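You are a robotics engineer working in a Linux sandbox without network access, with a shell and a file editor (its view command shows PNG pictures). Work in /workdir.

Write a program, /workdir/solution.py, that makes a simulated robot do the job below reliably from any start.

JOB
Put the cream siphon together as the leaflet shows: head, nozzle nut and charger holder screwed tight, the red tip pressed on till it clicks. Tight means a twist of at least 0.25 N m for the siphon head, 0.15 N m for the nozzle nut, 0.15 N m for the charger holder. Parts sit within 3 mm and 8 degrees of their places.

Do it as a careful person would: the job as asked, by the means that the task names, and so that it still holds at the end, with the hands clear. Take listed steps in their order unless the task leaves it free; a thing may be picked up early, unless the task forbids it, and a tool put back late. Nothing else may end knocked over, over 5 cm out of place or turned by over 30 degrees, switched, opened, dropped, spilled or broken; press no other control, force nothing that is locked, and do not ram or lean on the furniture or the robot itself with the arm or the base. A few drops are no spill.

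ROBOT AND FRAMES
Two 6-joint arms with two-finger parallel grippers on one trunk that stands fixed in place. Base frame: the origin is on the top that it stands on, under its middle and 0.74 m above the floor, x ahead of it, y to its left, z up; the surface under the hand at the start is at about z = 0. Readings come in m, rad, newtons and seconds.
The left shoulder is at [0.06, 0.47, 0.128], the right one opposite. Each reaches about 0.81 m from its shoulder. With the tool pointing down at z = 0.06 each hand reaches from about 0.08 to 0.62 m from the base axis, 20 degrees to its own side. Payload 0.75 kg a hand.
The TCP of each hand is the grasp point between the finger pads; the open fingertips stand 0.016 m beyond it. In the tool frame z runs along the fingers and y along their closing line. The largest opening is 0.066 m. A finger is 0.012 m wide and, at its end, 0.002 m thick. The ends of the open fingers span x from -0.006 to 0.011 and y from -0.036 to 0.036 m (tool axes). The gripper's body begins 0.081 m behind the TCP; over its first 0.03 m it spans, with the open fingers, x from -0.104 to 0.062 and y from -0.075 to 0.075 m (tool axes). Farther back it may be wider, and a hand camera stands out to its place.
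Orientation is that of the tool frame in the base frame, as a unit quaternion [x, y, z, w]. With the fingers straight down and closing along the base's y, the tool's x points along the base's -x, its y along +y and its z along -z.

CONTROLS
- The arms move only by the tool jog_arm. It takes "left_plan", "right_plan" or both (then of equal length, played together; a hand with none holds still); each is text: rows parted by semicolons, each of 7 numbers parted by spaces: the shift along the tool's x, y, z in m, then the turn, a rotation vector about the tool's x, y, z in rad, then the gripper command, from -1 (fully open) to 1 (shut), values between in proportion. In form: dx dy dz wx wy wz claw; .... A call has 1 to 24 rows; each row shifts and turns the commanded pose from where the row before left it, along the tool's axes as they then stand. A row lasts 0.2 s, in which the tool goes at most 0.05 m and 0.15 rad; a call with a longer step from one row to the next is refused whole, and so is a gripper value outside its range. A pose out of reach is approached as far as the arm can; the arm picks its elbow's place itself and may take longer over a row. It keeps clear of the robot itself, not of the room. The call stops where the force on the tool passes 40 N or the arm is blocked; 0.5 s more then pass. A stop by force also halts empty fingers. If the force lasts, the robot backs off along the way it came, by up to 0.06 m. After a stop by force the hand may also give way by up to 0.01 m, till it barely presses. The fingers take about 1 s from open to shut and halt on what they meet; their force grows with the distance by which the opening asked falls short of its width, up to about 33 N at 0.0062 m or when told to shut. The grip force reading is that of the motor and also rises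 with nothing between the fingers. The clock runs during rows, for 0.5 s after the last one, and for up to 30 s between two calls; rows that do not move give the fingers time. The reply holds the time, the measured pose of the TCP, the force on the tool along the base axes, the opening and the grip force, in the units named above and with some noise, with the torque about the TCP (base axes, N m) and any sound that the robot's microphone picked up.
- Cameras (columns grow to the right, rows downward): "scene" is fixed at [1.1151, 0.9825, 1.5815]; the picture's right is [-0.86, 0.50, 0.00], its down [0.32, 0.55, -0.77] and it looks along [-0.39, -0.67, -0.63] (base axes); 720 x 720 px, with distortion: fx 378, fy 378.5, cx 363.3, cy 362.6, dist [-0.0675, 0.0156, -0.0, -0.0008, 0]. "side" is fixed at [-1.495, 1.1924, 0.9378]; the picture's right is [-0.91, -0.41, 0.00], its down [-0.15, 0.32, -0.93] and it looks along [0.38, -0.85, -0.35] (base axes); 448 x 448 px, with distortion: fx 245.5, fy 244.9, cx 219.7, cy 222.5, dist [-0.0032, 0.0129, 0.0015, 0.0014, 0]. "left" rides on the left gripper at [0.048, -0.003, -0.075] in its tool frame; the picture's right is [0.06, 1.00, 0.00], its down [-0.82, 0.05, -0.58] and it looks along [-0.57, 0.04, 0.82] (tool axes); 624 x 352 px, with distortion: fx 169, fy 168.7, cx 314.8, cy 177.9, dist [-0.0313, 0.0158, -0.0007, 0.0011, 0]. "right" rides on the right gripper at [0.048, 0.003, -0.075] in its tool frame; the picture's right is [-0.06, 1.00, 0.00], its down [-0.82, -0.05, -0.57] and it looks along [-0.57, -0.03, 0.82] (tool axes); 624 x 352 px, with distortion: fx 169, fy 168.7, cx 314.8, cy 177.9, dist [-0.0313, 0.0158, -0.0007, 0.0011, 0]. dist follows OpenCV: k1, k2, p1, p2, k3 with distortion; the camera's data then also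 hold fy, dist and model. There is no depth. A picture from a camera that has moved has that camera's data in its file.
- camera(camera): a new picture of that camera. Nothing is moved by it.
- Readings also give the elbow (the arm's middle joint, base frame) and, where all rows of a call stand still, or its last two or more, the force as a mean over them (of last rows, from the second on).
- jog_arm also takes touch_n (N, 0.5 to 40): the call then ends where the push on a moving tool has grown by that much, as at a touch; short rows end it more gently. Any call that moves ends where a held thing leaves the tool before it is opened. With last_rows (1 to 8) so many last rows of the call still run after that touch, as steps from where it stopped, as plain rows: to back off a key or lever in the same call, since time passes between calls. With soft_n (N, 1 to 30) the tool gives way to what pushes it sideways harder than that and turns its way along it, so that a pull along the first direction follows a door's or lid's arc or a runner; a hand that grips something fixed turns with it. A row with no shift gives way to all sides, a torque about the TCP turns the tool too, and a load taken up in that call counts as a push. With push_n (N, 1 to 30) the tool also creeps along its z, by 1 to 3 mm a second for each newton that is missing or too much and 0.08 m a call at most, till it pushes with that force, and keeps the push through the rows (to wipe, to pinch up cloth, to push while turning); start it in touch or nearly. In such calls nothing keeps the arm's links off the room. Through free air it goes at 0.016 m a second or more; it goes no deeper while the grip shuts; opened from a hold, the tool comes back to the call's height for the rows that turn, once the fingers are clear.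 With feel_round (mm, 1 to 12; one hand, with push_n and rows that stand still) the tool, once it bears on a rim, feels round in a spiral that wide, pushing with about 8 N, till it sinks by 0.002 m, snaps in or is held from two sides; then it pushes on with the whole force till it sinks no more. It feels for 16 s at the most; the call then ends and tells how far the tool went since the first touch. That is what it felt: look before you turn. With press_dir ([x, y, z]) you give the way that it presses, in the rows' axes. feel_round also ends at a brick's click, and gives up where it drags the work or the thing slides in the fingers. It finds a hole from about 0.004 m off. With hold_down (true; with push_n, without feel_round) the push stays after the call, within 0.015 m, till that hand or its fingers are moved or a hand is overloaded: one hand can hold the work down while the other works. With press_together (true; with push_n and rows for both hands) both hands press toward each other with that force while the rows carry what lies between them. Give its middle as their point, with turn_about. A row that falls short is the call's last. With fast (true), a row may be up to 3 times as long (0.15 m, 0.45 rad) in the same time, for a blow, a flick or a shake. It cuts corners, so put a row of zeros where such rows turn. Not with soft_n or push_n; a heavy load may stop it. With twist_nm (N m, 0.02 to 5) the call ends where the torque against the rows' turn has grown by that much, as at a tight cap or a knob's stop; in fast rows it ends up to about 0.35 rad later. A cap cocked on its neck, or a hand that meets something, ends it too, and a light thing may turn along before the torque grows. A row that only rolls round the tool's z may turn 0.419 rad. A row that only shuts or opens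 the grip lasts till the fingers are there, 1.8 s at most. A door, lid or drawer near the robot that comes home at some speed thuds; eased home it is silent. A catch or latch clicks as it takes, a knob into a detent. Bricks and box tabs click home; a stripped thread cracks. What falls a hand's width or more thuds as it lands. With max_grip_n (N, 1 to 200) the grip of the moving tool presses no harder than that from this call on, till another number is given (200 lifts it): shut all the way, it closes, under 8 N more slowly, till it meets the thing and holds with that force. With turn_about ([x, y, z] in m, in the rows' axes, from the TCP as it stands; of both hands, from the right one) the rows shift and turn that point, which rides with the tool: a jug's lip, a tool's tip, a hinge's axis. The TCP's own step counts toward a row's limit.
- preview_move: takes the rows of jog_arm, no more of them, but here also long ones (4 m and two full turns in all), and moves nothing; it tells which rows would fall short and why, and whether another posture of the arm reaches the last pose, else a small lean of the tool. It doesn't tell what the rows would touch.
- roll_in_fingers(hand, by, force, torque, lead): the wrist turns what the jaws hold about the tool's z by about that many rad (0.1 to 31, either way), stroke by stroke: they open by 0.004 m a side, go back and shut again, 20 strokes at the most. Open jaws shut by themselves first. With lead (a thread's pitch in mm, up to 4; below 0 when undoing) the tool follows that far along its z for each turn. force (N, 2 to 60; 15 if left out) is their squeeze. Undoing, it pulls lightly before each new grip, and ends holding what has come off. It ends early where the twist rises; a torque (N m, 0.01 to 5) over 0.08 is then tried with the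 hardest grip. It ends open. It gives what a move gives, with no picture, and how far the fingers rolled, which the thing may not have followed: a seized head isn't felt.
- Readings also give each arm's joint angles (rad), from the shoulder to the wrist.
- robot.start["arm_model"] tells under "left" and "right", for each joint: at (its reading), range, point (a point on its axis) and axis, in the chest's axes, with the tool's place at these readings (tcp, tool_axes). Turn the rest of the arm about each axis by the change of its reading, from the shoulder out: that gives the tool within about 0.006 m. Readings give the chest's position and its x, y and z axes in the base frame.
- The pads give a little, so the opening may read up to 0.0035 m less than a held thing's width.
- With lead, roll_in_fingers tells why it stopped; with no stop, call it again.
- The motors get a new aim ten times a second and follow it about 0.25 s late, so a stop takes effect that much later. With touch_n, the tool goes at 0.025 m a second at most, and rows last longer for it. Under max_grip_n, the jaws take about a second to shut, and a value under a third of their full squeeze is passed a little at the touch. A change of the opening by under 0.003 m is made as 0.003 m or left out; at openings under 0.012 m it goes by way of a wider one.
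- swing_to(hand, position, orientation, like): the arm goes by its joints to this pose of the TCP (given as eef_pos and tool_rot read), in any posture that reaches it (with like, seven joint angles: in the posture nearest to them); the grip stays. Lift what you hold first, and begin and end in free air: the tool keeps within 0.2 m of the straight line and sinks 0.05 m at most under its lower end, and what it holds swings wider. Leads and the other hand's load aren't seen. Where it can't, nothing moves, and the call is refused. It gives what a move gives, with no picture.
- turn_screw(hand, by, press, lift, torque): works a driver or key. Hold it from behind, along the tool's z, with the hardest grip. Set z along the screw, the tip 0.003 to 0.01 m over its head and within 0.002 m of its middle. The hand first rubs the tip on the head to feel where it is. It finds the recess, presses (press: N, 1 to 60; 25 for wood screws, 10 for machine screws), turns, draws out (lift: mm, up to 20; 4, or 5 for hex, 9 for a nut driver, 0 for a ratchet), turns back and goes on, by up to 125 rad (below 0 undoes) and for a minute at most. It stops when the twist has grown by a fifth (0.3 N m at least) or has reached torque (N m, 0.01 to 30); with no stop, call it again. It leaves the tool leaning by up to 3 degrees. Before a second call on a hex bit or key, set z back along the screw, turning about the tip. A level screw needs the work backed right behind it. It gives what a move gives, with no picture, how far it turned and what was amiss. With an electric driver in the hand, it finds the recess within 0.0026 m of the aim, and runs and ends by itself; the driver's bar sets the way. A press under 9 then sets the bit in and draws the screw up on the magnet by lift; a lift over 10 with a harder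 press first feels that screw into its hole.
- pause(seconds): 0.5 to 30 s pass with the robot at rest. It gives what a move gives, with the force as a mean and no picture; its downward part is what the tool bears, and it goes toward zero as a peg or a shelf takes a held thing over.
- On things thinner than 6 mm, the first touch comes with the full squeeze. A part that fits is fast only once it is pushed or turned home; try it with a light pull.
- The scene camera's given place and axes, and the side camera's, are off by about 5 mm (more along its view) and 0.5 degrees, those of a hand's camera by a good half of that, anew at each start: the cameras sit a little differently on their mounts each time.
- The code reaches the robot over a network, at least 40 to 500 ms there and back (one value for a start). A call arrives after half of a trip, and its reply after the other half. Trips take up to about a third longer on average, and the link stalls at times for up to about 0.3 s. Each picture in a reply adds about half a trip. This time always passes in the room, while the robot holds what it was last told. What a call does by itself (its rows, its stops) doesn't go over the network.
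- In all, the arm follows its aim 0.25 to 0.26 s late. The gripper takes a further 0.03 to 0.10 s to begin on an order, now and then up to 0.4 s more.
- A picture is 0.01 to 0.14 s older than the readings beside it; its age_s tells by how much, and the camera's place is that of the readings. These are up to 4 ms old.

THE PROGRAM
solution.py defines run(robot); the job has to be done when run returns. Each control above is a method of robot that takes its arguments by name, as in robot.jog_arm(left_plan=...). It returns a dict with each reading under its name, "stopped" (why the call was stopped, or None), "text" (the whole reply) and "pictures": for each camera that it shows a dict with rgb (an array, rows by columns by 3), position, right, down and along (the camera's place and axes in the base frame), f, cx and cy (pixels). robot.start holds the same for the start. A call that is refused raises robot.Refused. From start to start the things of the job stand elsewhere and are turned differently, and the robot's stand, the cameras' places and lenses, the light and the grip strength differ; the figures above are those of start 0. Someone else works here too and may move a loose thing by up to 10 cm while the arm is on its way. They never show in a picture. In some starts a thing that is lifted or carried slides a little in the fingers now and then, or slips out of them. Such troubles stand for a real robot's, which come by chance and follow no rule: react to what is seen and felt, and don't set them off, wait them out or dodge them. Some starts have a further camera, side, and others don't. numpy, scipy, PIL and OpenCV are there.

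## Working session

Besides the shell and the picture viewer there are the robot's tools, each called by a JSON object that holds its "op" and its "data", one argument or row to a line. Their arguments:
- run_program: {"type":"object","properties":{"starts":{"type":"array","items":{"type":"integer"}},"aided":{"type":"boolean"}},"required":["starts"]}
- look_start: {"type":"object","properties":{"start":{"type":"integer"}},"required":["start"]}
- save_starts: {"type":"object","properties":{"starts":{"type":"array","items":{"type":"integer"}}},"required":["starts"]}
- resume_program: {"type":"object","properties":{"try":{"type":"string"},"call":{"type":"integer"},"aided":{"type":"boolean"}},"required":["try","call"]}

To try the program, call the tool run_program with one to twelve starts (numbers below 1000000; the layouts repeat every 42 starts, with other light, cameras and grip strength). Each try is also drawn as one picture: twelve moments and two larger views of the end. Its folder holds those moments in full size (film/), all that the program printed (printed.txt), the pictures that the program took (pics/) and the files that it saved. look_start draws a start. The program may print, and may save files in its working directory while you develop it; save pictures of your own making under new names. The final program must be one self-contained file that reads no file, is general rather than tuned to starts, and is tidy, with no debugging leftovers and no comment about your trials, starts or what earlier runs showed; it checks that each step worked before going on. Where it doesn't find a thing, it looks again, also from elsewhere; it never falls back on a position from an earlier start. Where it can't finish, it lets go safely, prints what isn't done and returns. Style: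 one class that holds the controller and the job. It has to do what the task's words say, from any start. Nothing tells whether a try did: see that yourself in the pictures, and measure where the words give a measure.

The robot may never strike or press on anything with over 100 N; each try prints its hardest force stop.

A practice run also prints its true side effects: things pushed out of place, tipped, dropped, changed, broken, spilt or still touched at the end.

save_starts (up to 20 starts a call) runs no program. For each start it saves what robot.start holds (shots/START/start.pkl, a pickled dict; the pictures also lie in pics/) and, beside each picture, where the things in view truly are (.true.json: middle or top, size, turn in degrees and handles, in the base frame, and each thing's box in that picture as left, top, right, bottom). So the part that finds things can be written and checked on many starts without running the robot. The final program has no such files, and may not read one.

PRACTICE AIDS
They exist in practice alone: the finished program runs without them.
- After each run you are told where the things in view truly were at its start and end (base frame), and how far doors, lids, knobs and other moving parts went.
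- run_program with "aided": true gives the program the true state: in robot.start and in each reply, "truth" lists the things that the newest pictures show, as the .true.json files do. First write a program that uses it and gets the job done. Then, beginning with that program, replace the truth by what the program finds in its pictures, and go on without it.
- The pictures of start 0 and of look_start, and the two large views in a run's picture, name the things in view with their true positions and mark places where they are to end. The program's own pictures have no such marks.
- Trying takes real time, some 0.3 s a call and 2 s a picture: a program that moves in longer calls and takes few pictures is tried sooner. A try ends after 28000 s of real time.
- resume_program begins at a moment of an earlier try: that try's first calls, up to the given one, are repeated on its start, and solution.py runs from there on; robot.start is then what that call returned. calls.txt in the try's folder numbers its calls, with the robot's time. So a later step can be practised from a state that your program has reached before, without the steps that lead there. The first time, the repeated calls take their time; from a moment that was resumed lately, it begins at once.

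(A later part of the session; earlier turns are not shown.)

{"op": "run_program", "data": {
  "starts": [40,41,100,101,102,103,104,105,106,107,108,110]
}}

```text
start 40: the program ran to its end; ended at 1109 s after 740 calls; force stops 0; side effects: none; picture: runs/032_start40/film.png
truly, at the start (base frame, m): siphon bottle middle [0.349, -0.007, 0.08], turned 154.0 degrees; head gasket middle [0.226, 0.125, 0.016], turned 0.0 degrees; valve piston middle [0.189, -0.092, 0.013], turned 140.0 degrees; gas charger middle [0.434, -0.024, 0.042], turned -80.0 degrees; siphon head middle [0.407, 0.201, 0.033], turned 142.0 degrees; nozzle nut middle [0.146, -0.306, 0.011], turned 17.0 degrees; charger holder middle [0.479, -0.261, 0.023], turned 139.0 degrees; tulip tip middle [0.464, 0.071, 0.018], turned 136.0 degrees; siphon parts board middle [0.337, -0.041, 0.014], turned -86.0 degrees; siphon leaflet middle [0.606, -0.022, 0.133], turned -86.0 degrees; green staff t-shirt middle [0.364, 0.416, 0.04], its own corners (two of the hem, then the upper outer ends) [[0.437, 0.313, 0.002], [0.244, 0.423, 0.002], [0.251, 0.406, 0.019], [0.417, 0.421, 0.001]], the middle of its top edge [0.288, 0.466, 0.011], 14% lying open
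truly, at the end (base frame, m): siphon bottle middle [0.305, -0.122, 0.08], turned 131.0 degrees; siphon head middle [0.298, -0.114, 0.161], turned -50.0 degrees; nozzle nut middle [0.294, -0.109, 0.192], turned 121.0 degrees; charger holder middle [0.315, -0.134, 0.207], turned -150.0 degrees; tulip tip middle [0.294, -0.11, 0.216], turned 106.0 degrees; green staff t-shirt middle [0.364, 0.416, 0.04], its own corners (two of the hem, then the upper outer ends) [[0.437, 0.313, 0.002], [0.244, 0.423, 0.002], [0.251, 0.406, 0.019], [0.417, 0.421, 0.001]], the middle of its top edge [0.288, 0.466, 0.011], 14% lying open
truly, parts that move: label printer cover turns from 0 (shut) to 100 (open) degrees: -0 at the start, -0 to -0 on the way, -0 at the end; grounds drawer slides from 0 (shut) to 75 (open) mm: 0 at the start, 0 to 0 on the way, 0 at the end
The siphon is put together.

start 41: the program ran to its end; ended at 1250 s after 805 calls; force stops 0; side effects: none; picture: runs/032_start41/film.png
truly, at the start (base frame, m): siphon bottle middle [0.268, -0.193, 0.08], turned 178.0 degrees; head gasket middle [0.12, 0.112, 0.011], turned 34.0 degrees; valve piston middle [0.313, 0.139, 0.023], turned -119.0 degrees; gas charger middle [0.325, -0.097, 0.042], turned -145.0 degrees; siphon head middle [0.312, 0.206, 0.033], turned -79.0 degrees; nozzle nut middle [0.191, 0.042, 0.021], turned -83.0 degrees; charger holder middle [0.253, -0.119, 0.023], turned -106.0 degrees; tulip tip middle [0.153, -0.17, 0.019], turned 122.0 degrees; siphon parts board middle [0.278, -0.013, 0.014], turned -88.0 degrees; siphon leaflet middle [0.54, -0.054, 0.133], turned -87.0 degrees; green staff t-shirt middle [0.322, 0.443, 0.04], its own corners (two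 of the hem, then the upper outer ends) [[0.39, 0.337, 0.002], [0.202, 0.454, 0.002], [0.208, 0.437, 0.019], [0.375, 0.446, 0.001]], the middle of its top edge [0.247, 0.495, 0.011], 14% lying open
truly, at the end (base frame, m): siphon bottle middle [0.217, 0.163, 0.08], turned -107.0 degrees; head gasket middle [0.216, 0.163, 0.148], turned 73.0 degrees; siphon head middle [0.219, 0.172, 0.161], turned -103.0 degrees; nozzle nut middle [0.22, 0.178, 0.192], turned -166.0 degrees; charger holder middle [0.213, 0.147, 0.207], turned -129.0 degrees; tulip tip middle [0.22, 0.178, 0.216], turned 83.0 degrees; green staff t-shirt middle [0.322, 0.443, 0.04], its own corners (two of the hem, then the upper outer ends) [[0.39, 0.337, 0.002], [0.202, 0.454, 0.002], [0.208, 0.437, 0.019], [0.375, 0.446, 0.001]], the middle of its top edge [0.247, 0.495, 0.011], 14% lying open
truly, parts that move: label printer cover turns from 0 (shut) to 100 (open) degrees: -0 at the start, -0 to -0 on the way, -0 at the end
bottle: the right hand cannot reach on
The siphon is put together.

start 100: the program did not end by itself; ended at 85 s after 47 calls; force stops 0; side effects: none; picture: runs/032_start100/film.png
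truly, at the start (base frame, m): siphon bottle middle [0.361, -0.002, 0.08], turned 150.0 degrees; head gasket middle [0.309, 0.196, 0.016], turned 63.0 degrees; valve piston middle [0.263, -0.019, 0.023], turned 156.0 degrees; gas charger middle [0.327, -0.071, 0.042], turned 9.0 degrees; siphon head middle [0.225, 0.071, 0.033], turned -168.0 degrees; nozzle nut middle [0.22, -0.052, 0.021], turned 123.0 degrees; charger holder middle [0.452, -0.019, 0.023], turned 16.0 degrees; tulip tip middle [0.2, -0.131, 0.009], turned -159.0 degrees; siphon parts board middle [0.336, 0.038, 0.014], turned -83.0 degrees; siphon leaflet middle [0.617, 0.012, 0.133], turned -81.0 degrees; green staff t-shirt middle [0.319, 0.501, 0.04], its own corners (two of the hem, then the upper outer ends) [[0.4, 0.405, 0.002], [0.198, 0.497, 0.002], [0.207, 0.481, 0.019], [0.371, 0.511, 0.001]], the middle of its top edge [0.238, 0.544, 0.011], 14% lying open
truly, at the end (base frame, m): siphon bottle middle [0.361, -0.002, 0.08], turned 150.0 degrees; head gasket middle [0.309, 0.196, 0.016], turned 63.0 degrees; valve piston middle [0.263, -0.019, 0.023], turned 156.0 degrees; gas charger middle [0.327, -0.071, 0.042], turned 9.0 degrees; siphon head middle [0.225, 0.071, 0.033], turned -168.0 degrees; nozzle nut middle [0.22, -0.052, 0.021], turned 123.0 degrees; charger holder middle [0.452, -0.019, 0.023], turned 16.0 degrees; tulip tip middle [0.2, -0.131, 0.009], turned -159.0 degrees; green staff t-shirt middle [0.319, 0.501, 0.04], its own corners (two of the hem, then the upper outer ends) [[0.4, 0.405, 0.002], [0.198, 0.497, 0.002], [0.207, 0.481, 0.019], [0.371, 0.511, 0.001]], the middle of its top edge [0.238, 0.544, 0.011], 14% lying open
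truly, parts that move: label printer cover turns from 0 (shut) to 100 (open) degrees: -0 at the start, -0 to -0 on the way, -0 at the end

start 101: the program ran to its end; ended at 1330 s after 792 calls; force stops 0; side effects: none; picture: runs/032_start101/film.png
truly, at the start (base frame, m): siphon bottle middle [0.384, -0.005, 0.08], turned -46.0 degrees; head gasket middle [0.172, 0.049, 0.012], turned -80.0 degrees; valve piston middle [0.247, -0.156, 0.023], turned 45.0 degrees; gas charger middle [0.416, -0.287, 0.032], turned -87.0 degrees; siphon head middle [0.198, 0.165, 0.033], turned 33.0 degrees; nozzle nut middle [0.161, -0.253, 0.011], turned 23.0 degrees; charger holder middle [0.434, 0.088, 0.024], turned 86.0 degrees; tulip tip middle [0.271, 0.023, 0.019], turned 76.0 degrees; siphon parts board middle [0.333, -0.008, 0.014], turned -80.0 degrees; siphon leaflet middle [0.596, 0.06, 0.133], turned -82.0 degrees; green staff t-shirt middle [0.313, 0.449, 0.04], its own corners (two of the hem, then the upper outer ends) [[0.396, 0.354, 0.002], [0.193, 0.444, 0.002], [0.201, 0.428, 0.019], [0.365, 0.46, 0.001]], the middle of its top edge [0.232, 0.491, 0.011], 14% lying open
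truly, at the end (base frame, m): siphon bottle middle [0.159, -0.091, 0.07], turned 0.0 degrees; head gasket middle [0.159, -0.091, 0.138], turned -71.0 degrees; siphon head middle [0.162, -0.081, 0.151], turned -108.0 degrees; nozzle nut middle [0.163, -0.076, 0.182], turned 152.0 degrees; charger holder middle [0.154, -0.106, 0.197], turned 58.0 degrees; tulip tip middle [0.163, -0.075, 0.206], turned 118.0 degrees; green staff t-shirt middle [0.313, 0.449, 0.04], its own corners (two of the hem, then the upper outer ends) [[0.396, 0.354, 0.002], [0.193, 0.444, 0.002], [0.201, 0.428, 0.019], [0.365, 0.46, 0.001]], the middle of its top edge [0.232, 0.491, 0.011], 14% lying open
truly, parts that move: label printer cover turns from 0 (shut) to 100 (open) degrees: -0 at the start, -0 to -0 on the way, -0 at the end
holder: the holder does not go onto its seat
The siphon is put together.

start 102: the program ran to its end; ended at 1201 s after 750 calls; force stops 0; side effects: none; picture: runs/032_start102/film.png
truly, at the start (base frame, m): siphon bottle middle [0.328, 0.023, 0.08], turned 53.0 degrees; head gasket middle [0.17, 0.02, 0.016], turned 32.0 degrees; gas charger middle [0.247, -0.27, 0.042], turned 3.0 degrees; siphon head middle [0.427, 0.159, 0.033], turned -163.0 degrees; nozzle nut middle [0.137, -0.058, 0.017], turned 166.0 degrees; charger holder middle [0.315, -0.224, 0.023], turned -8.0 degrees; tulip tip middle [0.228, -0.018, 0.019], turned 145.0 degrees; siphon parts board middle [0.302, -0.04, 0.014], turned -99.0 degrees; siphon leaflet middle [0.562, -0.076, 0.133], turned -98.0 degrees; green staff t-shirt middle [0.418, 0.403, 0.04], its own corners (two of the hem, then the upper outer ends) [[0.467, 0.287, 0.002],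 [0.302, 0.435, 0.002], [0.305, 0.417, 0.019], [0.47, 0.398, 0.001]], the middle of its top edge [0.353, 0.468, 0.011], 14% lying open
truly, at the end (base frame, m): siphon bottle middle [0.226, 0.162, 0.08], turned 142.0 degrees; siphon head middle [0.235, 0.158, 0.161], turned 156.0 degrees; nozzle nut middle [0.24, 0.155, 0.192], turned 149.0 degrees; charger holder middle [0.211, 0.168, 0.207], turned -135.0 degrees; tulip tip middle [0.24, 0.155, 0.216], turned 43.0 degrees; green staff t-shirt middle [0.418, 0.403, 0.04], its own corners (two of the hem, then the upper outer ends) [[0.467, 0.287, 0.002], [0.302, 0.435, 0.002], [0.305, 0.417, 0.019], [0.47, 0.398, 0.001]], the middle of its top edge [0.353, 0.468, 0.011], 14% lying open
The siphon is put together.

start 103: the program ran to its end; ended at 1132 s after 754 calls; force stops 0; side effects: none; picture: runs/032_start103/film.png
truly, at the start (base frame, m): siphon bottle middle [0.332, 0.011, 0.08], turned -138.0 degrees; head gasket middle [0.367, 0.275, 0.016], turned 27.0 degrees; valve piston middle [0.218, 0.22, 0.023], turned -52.0 degrees; gas charger middle [0.385, 0.103, 0.042], turned 154.0 degrees; siphon head middle [0.199, 0.127, 0.033], turned 174.0 degrees; nozzle nut middle [0.198, -0.042, 0.021], turned -95.0 degrees; charger holder middle [0.357, -0.25, 0.013], turned 105.0 degrees; tulip tip middle [0.3, 0.23, 0.019], turned 176.0 degrees; siphon parts board middle [0.32, 0.068, 0.014], turned -88.0 degrees; siphon leaflet middle [0.579, 0.074, 0.133], turned -87.0 degrees; green staff t-shirt middle [0.37, 0.521, 0.04], its own corners (two of the hem, then the upper outer ends) [[0.439, 0.415, 0.002], [0.251, 0.532, 0.002], [0.257, 0.515, 0.019], [0.423, 0.525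, 0.001]], the middle of its top edge [0.296, 0.573, 0.011], 14% lying open
truly, at the end (base frame, m): siphon bottle middle [0.293, -0.12, 0.08], turned -136.0 degrees; gas charger middle [0.302, -0.134, 0.202], turned -126.0 degrees; siphon head middle [0.287, -0.112, 0.161], turned -57.0 degrees; nozzle nut middle [0.284, -0.107, 0.192], turned 98.0 degrees; charger holder middle [0.302, -0.133, 0.207], turned -163.0 degrees; tulip tip middle [0.284, -0.107, 0.216], turned 107.0 degrees; green staff t-shirt middle [0.37, 0.521, 0.04], its own corners (two of the hem, then the upper outer ends) [[0.439, 0.415, 0.002], [0.251, 0.532, 0.002], [0.257, 0.515, 0.019], [0.423, 0.525, 0.001]], the middle of its top edge [0.296, 0.573, 0.011], 14% lying open
The siphon is put together.

start 104: the program ran to its end; ended at 1180 s after 776 calls; force stops 0; side effects: none; picture: runs/032_start104/film.png
truly, at the start (base frame, m): siphon bottle middle [0.215, -0.413, 0.07], turned -121.0 degrees; head gasket middle [0.138, -0.218, 0.016], turned -34.0 degrees; gas charger middle [0.221, -0.183, 0.042], turned 55.0 degrees; siphon head middle [0.321, 0.032, 0.033], turned 94.0 degrees; nozzle nut middle [0.157, -0.124, 0.022], turned -83.0 degrees; charger holder middle [0.309, -0.193, 0.024], turned -106.0 degrees; tulip tip middle [0.146, -0.028, 0.019], turned -166.0 degrees; green staff t-shirt middle [0.332, 0.343, 0.04], its own corners (two of the hem, then the upper outer ends) [[0.381, 0.227, 0.002], [0.216, 0.375, 0.002], [0.219, 0.357, 0.019], [0.384, 0.338, 0.001]], the middle of its top edge [0.267, 0.408, 0.011], 14% lying open; siphon leaflet middle [0.468, -0.118, 0.133], turned -99.0 degrees; siphon parts board middle [0.202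, -0.12, 0.014], turned -96.0 degrees
truly, at the end (base frame, m): siphon bottle middle [0.188, 0.078, 0.08], turned 87.0 degrees; siphon head middle [0.184, 0.069, 0.161], turned 67.0 degrees; nozzle nut middle [0.181, 0.064, 0.192], turned -105.0 degrees; charger holder middle [0.194, 0.093, 0.207], turned -32.0 degrees; tulip tip middle [0.182, 0.064, 0.216], turned -125.0 degrees; green staff t-shirt middle [0.332, 0.343, 0.04], its own corners (two of the hem, then the upper outer ends) [[0.381, 0.227, 0.002], [0.216, 0.375, 0.002], [0.219, 0.357, 0.019], [0.384, 0.338, 0.001]], the middle of its top edge [0.267, 0.408, 0.011], 14% lying open; siphon parts board middle [0.202, -0.12, 0.014], turned -96.0 degrees; siphon leaflet middle [0.468, -0.118, 0.133], turned -99.0 degrees
truly, parts that move: label printer cover turns from 0 (shut) to 100 (open) degrees: -0 at the start, -0 to -0 on the way, -0 at the end; grounds drawer slides from 0 (shut) to 75 (open) mm: 0 at the start, 0 to 0 on the way, 0 at the end; mill crank turns from 0 (shut) to 360 (open) degrees: 0 at the start, 0 to 0 on the way, 0 at the end; print key of the label printer slides from 0 (shut) to 3 (open) mm: -0 at the start, -0 to -0 on the way, -0 at the end; dripper valve turns from 0 (shut) to 90 (open) degrees: 0 at the start, 0 to 0 on the way, 0 at the end
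head: the head does not sit right
The siphon is put together.

start 105: the program ran to its end; ended at 1154 s after 712 calls; force stops 0; side effects: none; picture: runs/032_start105/film.png
truly, at the start (base frame, m): siphon bottle middle [0.307, -0.01, 0.08], turned 15.0 degrees; head gasket middle [0.161, -0.055, 0.016], turned 37.0 degrees; valve piston middle [0.305, 0.086, 0.023], turned 48.0 degrees; gas charger middle [0.263, -0.108, 0.042], turned 40.0 degrees; siphon head middle [0.324, 0.221, 0.033], turned -109.0 degrees; nozzle nut middle [0.21, 0.002, 0.022], turned 59.0 degrees; charger holder middle [0.342, -0.091, 0.024], turned -3.0 degrees; tulip tip middle [0.287, 0.136, 0.019], turned -49.0 degrees; siphon parts board middle [0.25, -0.013, 0.014], turned -98.0 degrees; siphon leaflet middle [0.522, -0.064, 0.133], turned -103.0 degrees; green staff t-shirt middle [0.422, 0.426, 0.04], its own corners (two of the hem, then the upper outer ends) [[0.46, 0.306, 0.002], [0.309, 0.468, 0.002], [0.311, 0.451, 0.019], [0.474, 0.416, 0.001]], the middle of its top edge [0.364, 0.497, 0.011], 14% lying open
truly, at the end (base frame, m): siphon bottle middle [0.218, 0.068, 0.08], turned -1.0 degrees; siphon head middle [0.226, 0.074, 0.161], turned -143.0 degrees; nozzle nut middle [0.231, 0.078, 0.192], turned -41.0 degrees; charger holder middle [0.206, 0.059, 0.207], turned -89.0 degrees; tulip tip middle [0.231, 0.078, 0.216], turned 61.0 degrees; green staff t-shirt middle [0.422, 0.426, 0.04], its own corners (two of the hem, then the upper outer ends) [[0.46, 0.306, 0.002], [0.309, 0.468, 0.002], [0.311, 0.451, 0.019], [0.474, 0.416, 0.001]], the middle of its top edge [0.364, 0.497, 0.011], 14% lying open
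The siphon is put together.

start 106: the program ran to its end; ended at 1220 s after 754 calls; force stops 0; side effects: none; picture: runs/032_start106/film.png
truly, at the start (base frame, m): siphon bottle middle [0.402, 0.055, 0.08], turned 46.0 degrees; head gasket middle [0.215, 0.22, 0.016], turned 11.0 degrees; valve piston middle [0.309, 0.22, 0.023], turned -110.0 degrees; gas charger middle [0.191, -0.258, 0.032], turned 114.0 degrees; siphon head middle [0.425, 0.153, 0.033], turned 14.0 degrees; nozzle nut middle [0.203, -0.038, 0.022], turned 151.0 degrees; charger holder middle [0.224, -0.185, 0.024], turned -71.0 degrees; tulip tip middle [0.158, -0.056, 0.019], turned 23.0 degrees; siphon parts board middle [0.279, 0.007, 0.014], turned -104.0 degrees; siphon leaflet middle [0.546, -0.058, 0.133], turned -104.0 degrees; green staff t-shirt middle [0.449, 0.432, 0.04], its own corners (two of the hem, then the upper outer ends) [[0.485, 0.311, 0.002], [0.337, 0.476, 0.002], [0.339, 0.458, 0.019], [0.501, 0.421, 0.001]], the middle of its top edge [0.392, 0.503, 0.011], 14% lying open
truly, at the end (base frame, m): siphon bottle middle [0.202, 0.088, 0.08], turned -4.0 degrees; siphon head middle [0.192, 0.092, 0.161], turned -19.0 degrees; nozzle nut middle [0.186, 0.094, 0.192], turned -132.0 degrees; charger holder middle [0.217, 0.083, 0.207], turned -83.0 degrees; tulip tip middle [0.187, 0.094, 0.216], turned -159.0 degrees; green staff t-shirt middle [0.449, 0.432, 0.04], its own corners (two of the hem, then the upper outer ends) [[0.485, 0.311, 0.002], [0.337, 0.476, 0.002], [0.339, 0.458, 0.019], [0.501, 0.421, 0.001]], the middle of its top edge [0.392, 0.503, 0.011], 14% lying open
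The siphon is put together.

start 107: the program ran to its end; ended at 1369 s after 717 calls; force stops 0; side effects: none; picture: runs/032_start107/film.png
truly, at the start (base frame, m): siphon bottle middle [0.343, -0.136, 0.08], turned 160.0 degrees; head gasket middle [0.233, 0.141, 0.016], turned -163.0 degrees; valve piston middle [0.322, 0.141, 0.005], turned 144.0 degrees; gas charger middle [0.22, -0.016, 0.042], turned -48.0 degrees; siphon head middle [0.317, -0.012, 0.033], turned 154.0 degrees; nozzle nut middle [0.15, 0.04, 0.021], turned 70.0 degrees; charger holder middle [0.291, -0.349, 0.023], turned 50.0 degrees; tulip tip middle [0.176, -0.18, 0.019], turned 162.0 degrees; green staff t-shirt middle [0.378, 0.324, 0.04], its own corners (two of the hem, then the upper outer ends) [[0.422, 0.206, 0.002], [0.264, 0.361, 0.002], [0.266, 0.343, 0.019], [0.431, 0.316, 0.001]], the middle of its top edge [0.317, 0.392, 0.011], 14% lying open; siphon leaflet middle [0.499, -0.148, 0.133], turned -101.0 degrees; siphon parts board middle [0.236, -0.111, 0.014], turned -101.0 degrees
truly, at the end (base frame, m): siphon bottle middle [0.218, -0.091, 0.08], turned 164.0 degrees; head gasket middle [0.219, -0.091, 0.148], turned 46.0 degrees; gas charger middle [0.206, -0.082, 0.202], turned -30.0 degrees; siphon head middle [0.227, -0.097, 0.161], turned 144.0 degrees; nozzle nut middle [0.231, -0.1, 0.192], turned -28.0 degrees; charger holder middle [0.205, -0.081, 0.207], turned -138.0 degrees; tulip tip middle [0.231, -0.1, 0.216], turned -5.0 degrees; green staff t-shirt middle [0.378, 0.324, 0.04], its own corners (two of the hem, then the upper outer ends) [[0.422, 0.206, 0.002], [0.264, 0.361, 0.002], [0.266, 0.343, 0.019], [0.431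, 0.316, 0.001]], the middle of its top edge [0.317, 0.392, 0.011], 14% lying open; siphon parts board middle [0.237, -0.111, 0.014], turned -101.0 degrees; siphon leaflet middle [0.499, -0.148, 0.133], turned -101.0 degrees
truly, parts that move: label printer cover turns from 0 (shut) to 100 (open) degrees: -0 at the start, -0 to -0 on the way, -0 at the end; mill crank turns from 0 (shut) to 360 (open) degrees: 0 at the start, 0 to 0 on the way, 0 at the end; vanilla syrup pump slides from 0 (shut) to 13 (open) mm: -0 at the start, -0 to -0 on the way, -0 at the end
The siphon is put together.

start 108: the program ran to its end; ended at 1159 s after 788 calls; force stops 0; side effects: none; picture: runs/032_start108/film.png
truly, at the start (base frame, m): siphon bottle middle [0.322, 0.124, 0.08], turned -35.0 degrees; head gasket middle [0.141, 0.016, 0.012], turned -175.0 degrees; valve piston middle [0.142, -0.05, 0.013], turned -73.0 degrees; gas charger middle [0.31, -0.033, 0.042], turned -23.0 degrees; siphon head middle [0.38, 0.285, 0.033], turned 112.0 degrees; nozzle nut middle [0.169, -0.142, 0.021], turned 93.0 degrees; charger holder middle [0.272, 0.027, 0.023], turned 50.0 degrees; tulip tip middle [0.287, 0.248, 0.019], turned 150.0 degrees; green staff t-shirt middle [0.393, 0.485, 0.04], its own corners (two of the hem, then the upper outer ends) [[0.449, 0.372, 0.002], [0.276, 0.511, 0.002], [0.28, 0.493, 0.019], [0.446, 0.483, 0.001]], the middle of its top edge [0.326, 0.546, 0.011], 14% lying open; siphon parts board middle [0.296, 0.038, 0.014], turned -95.0 degrees; siphon leaflet middle [0.558, -0.004, 0.133], turned -93.0 degrees; label roll middle [0.801, 0.311, 0.189], turned 85.0 degrees
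truly, at the end (base frame, m): siphon bottle middle [0.229, -0.087, 0.08], turned -143.0 degrees; head gasket middle [0.229, -0.087, 0.147], turned -166.0 degrees; gas charger middle [0.238, -0.1, 0.202], turned -69.0 degrees; siphon head middle [0.224, -0.078, 0.161], turned -57.0 degrees; nozzle nut middle [0.22, -0.073, 0.192], turned 136.0 degrees; charger holder middle [0.238, -0.1, 0.207], turned -173.0 degrees; tulip tip middle [0.221, -0.073, 0.216], turned 90.0 degrees; green staff t-shirt middle [0.393, 0.485, 0.04], its own corners (two of the hem, then the upper outer ends) [[0.449, 0.372, 0.002], [0.276, 0.511, 0.002], [0.28, 0.493, 0.019], [0.446, 0.483, 0.001]], the middle of its top edge [0.326, 0.546, 0.011], 14% lying open
The siphon is put together.

start 110: the program ran to its end; ended at 1372 s after 777 calls; force stops 0; side effects: none; picture: runs/032_start110/film.png
truly, at the start (base frame, m): siphon bottle middle [0.296, -0.209, 0.08], turned -86.0 degrees; head gasket middle [0.126, 0.07, 0.016], turned -120.0 degrees; valve piston middle [0.165, -0.201, 0.023], turned 140.0 degrees; gas charger middle [0.267, -0.06, 0.042], turned -20.0 degrees; siphon head middle [0.34, 0.216, 0.033], turned 156.0 degrees; nozzle nut middle [0.056, -0.086, 0.011], turned 10.0 degrees; charger holder middle [0.382, 0.054, 0.023], turned -125.0 degrees; tulip tip middle [0.248, 0.096, 0.019], turned 80.0 degrees; siphon parts board middle [0.262, -0.005, 0.014], turned -93.0 degrees; siphon leaflet middle [0.535, -0.033, 0.133], turned -93.0 degrees
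truly, at the end (base frame, m): siphon bottle middle [0.174, -0.094, 0.08], turned -23.0 degrees; siphon head middle [0.168, -0.087, 0.161], turned -48.0 degrees; nozzle nut middle [0.164, -0.082, 0.192], turned -142.0 degrees; charger holder middle [0.185, -0.106, 0.207], turned 147.0 degrees; tulip tip middle [0.164, -0.082, 0.216], turned 101.0 degrees; green staff t-shirt middle [0.349, 0.432, 0.04], its own corners (two of the hem, then the upper outer ends) [[0.408, 0.32, 0.002], [0.231, 0.453, 0.002], [0.235, 0.436, 0.019], [0.402, 0.431, 0.001]], the middle of its top edge [0.279, 0.491, 0.011], 14% lying open
truly, parts that move: grounds drawer slides from 0 (shut) to 75 (open) mm: 0 at the start, 0 to 0 on the way, 0 at the end
charger: the charger slipped out of the right hand
The siphon is put together.
```

```bash
cd /workdir && ls -la runs/032_start100 runs/032_start100/* | head -60; cat runs/032_start100/printed.txt; cut -c1-160 runs/032_start100/calls.txt | tail -12; dmesg 2>/dev/null | tail; free -m; cat /sys/fs/cgroup/memory.events /sys/fs/cgroup/memory.peak /sys/fs/cgroup/memory.max 2>/dev/null
```

```text
-rw-r--r-- 1 agent agent     810 Jan  1  1970 runs/032_start100/calls.txt
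-rw-r--r-- 1 agent agent 1070581 Jan  1  1970 runs/032_start100/film.png
-rw-r--r-- 1 agent agent       0 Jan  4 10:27 runs/032_start100/printed.txt
-rw-r--r-- 1 agent agent  116617 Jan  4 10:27 runs/032_start100/solution.py

runs/032_start100:
total 1184
drwxr-xr-x   4 agent agent    4096 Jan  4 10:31 .
drwxr-xr-x 114 agent agent    4096 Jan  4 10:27 ..
-rw-r--r--   1 agent agent     810 Jan  1  1970 calls.txt
drwxr-xr-x   2 agent agent    4096 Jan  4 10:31 film
-rw-r--r--   1 agent agent 1070581 Jan  1  1970 film.png
drwxr-xr-x   2 agent agent    4096 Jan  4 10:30 pics
-rw-r--r--   1 agent agent       0 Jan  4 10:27 printed.txt
-rw-r--r--   1 agent agent  116617 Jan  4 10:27 solution.py

runs/032_start100/film:
total 2896
drwxr-xr-x 2 agent agent   4096 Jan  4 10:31 .
drwxr-xr-x 4 agent agent   4096 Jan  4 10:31 ..
-rw-r--r-- 1 agent agent 248034 Jan  1  1970 00_0s.png
-rw-r--r-- 1 agent agent 244566 Jan  1  1970 01_6s.png
-rw-r--r-- 1 agent agent 244637 Jan  1  1970 02_13s.png
-rw-r--r-- 1 agent agent 244044 Jan  1  1970 03_27s.png
-rw-r--r-- 1 agent agent 244302 Jan  1  1970 04_35s.png
-rw-r--r-- 1 agent agent 244246 Jan  1  1970 05_41s.png
-rw-r--r-- 1 agent agent 244530 Jan  1  1970 06_47s.png
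-rw-r--r-- 1 agent agent 244588 Jan  1  1970 07_53s.png
-rw-r--r-- 1 agent agent 244490 Jan  1  1970 08_59s.png
-rw-r--r-- 1 agent agent 244316 Jan  1  1970 09_76s.png
-rw-r--r-- 1 agent agent 244347 Jan  1  1970 10_81s.png
-rw-r--r-- 1 agent agent 248083 Jan  1  1970 11_85s.png

runs/032_start100/pics:
total 8128
drwxr-xr-x 2 agent agent   4096 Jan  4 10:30 .
drwxr-xr-x 4 agent agent   4096 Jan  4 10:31 ..
-rw-r--r-- 1 agent agent    276 Jan  1  1970 000_left.json
-rw-r--r-- 1 agent agent 298588 Jan  1  1970 000_left.png
-rw-r--r-- 1 agent agent    279 Jan  1  1970 000_right.json
-rw-r--r-- 1 agent agent 283647 Jan  1  1970 000_right.png
-rw-r--r-- 1 agent agent    274 Jan  1  1970 000_scene.json
-rw-r--r-- 1 agent agent 818368 Jan  1  1970 000_scene.png
-rw-r--r-- 1 agent agent    277 Jan  1  1970 000_side.json
-rw-r--r-- 1 agent agent 284387 Jan  1  1970 000_side.png
-rw-r--r-- 1 agent agent    278 Jan  1  1970 004_left.json
-rw-r--r-- 1 agent agent 312086 Jan  1  1970 004_left.png
-rw-r--r-- 1 agent agent    278 Jan  1  1970 006_left.json
-rw-r--r-- 1 agent agent 302613 Jan  1  1970 006_left.png
-rw-r--r-- 1 agent agent    280 Jan  1  1970 009_left.json
-rw-r--r-- 1 agent agent 296593 Jan  1  1970 009_left.png
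-rw-r--r-- 1 agent agent    277 Jan  1  1970 011_left.json
-rw-r--r-- 1 agent agent 304374 Jan  1  1970 011_left.png
-rw-r--r-- 1 agent agent    276 Jan  1  1970 014_left.json
-rw-r--r-- 1 agent agent 304941 Jan  1  1970 014_left.png
-rw-r--r-- 1 agent agent    280 Jan  1  1970 016_left.json
-rw-r--r-- 1 agent agent 299029 Jan  1  1970 016_left.png
-rw-r--r-- 1 agent agent    278 Jan  1  1970 019_left.json
-rw-r--r-- 1 agent agent 298333 Jan  1  1970 019_left.png
-rw-r--r-- 1 agent agent    281 Jan  1  1970 021_left.json
36 64.0 s camera
37 67.3 s jog_arm
38 67.5 s camera
39 70.1 s jog_arm
40 70.4 s camera
41 76.0 s jog_arm
42 76.2 s camera
43 78.6 s jog_arm
44 78.8 s camera
45 81.4 s jog_arm
46 81.6 s camera
47 84.8 s jog_arm
               total        used        free      shared  buff/cache   available
Mem:            3984         382        2903          13         948        3602
Swap:              0           0           0
```

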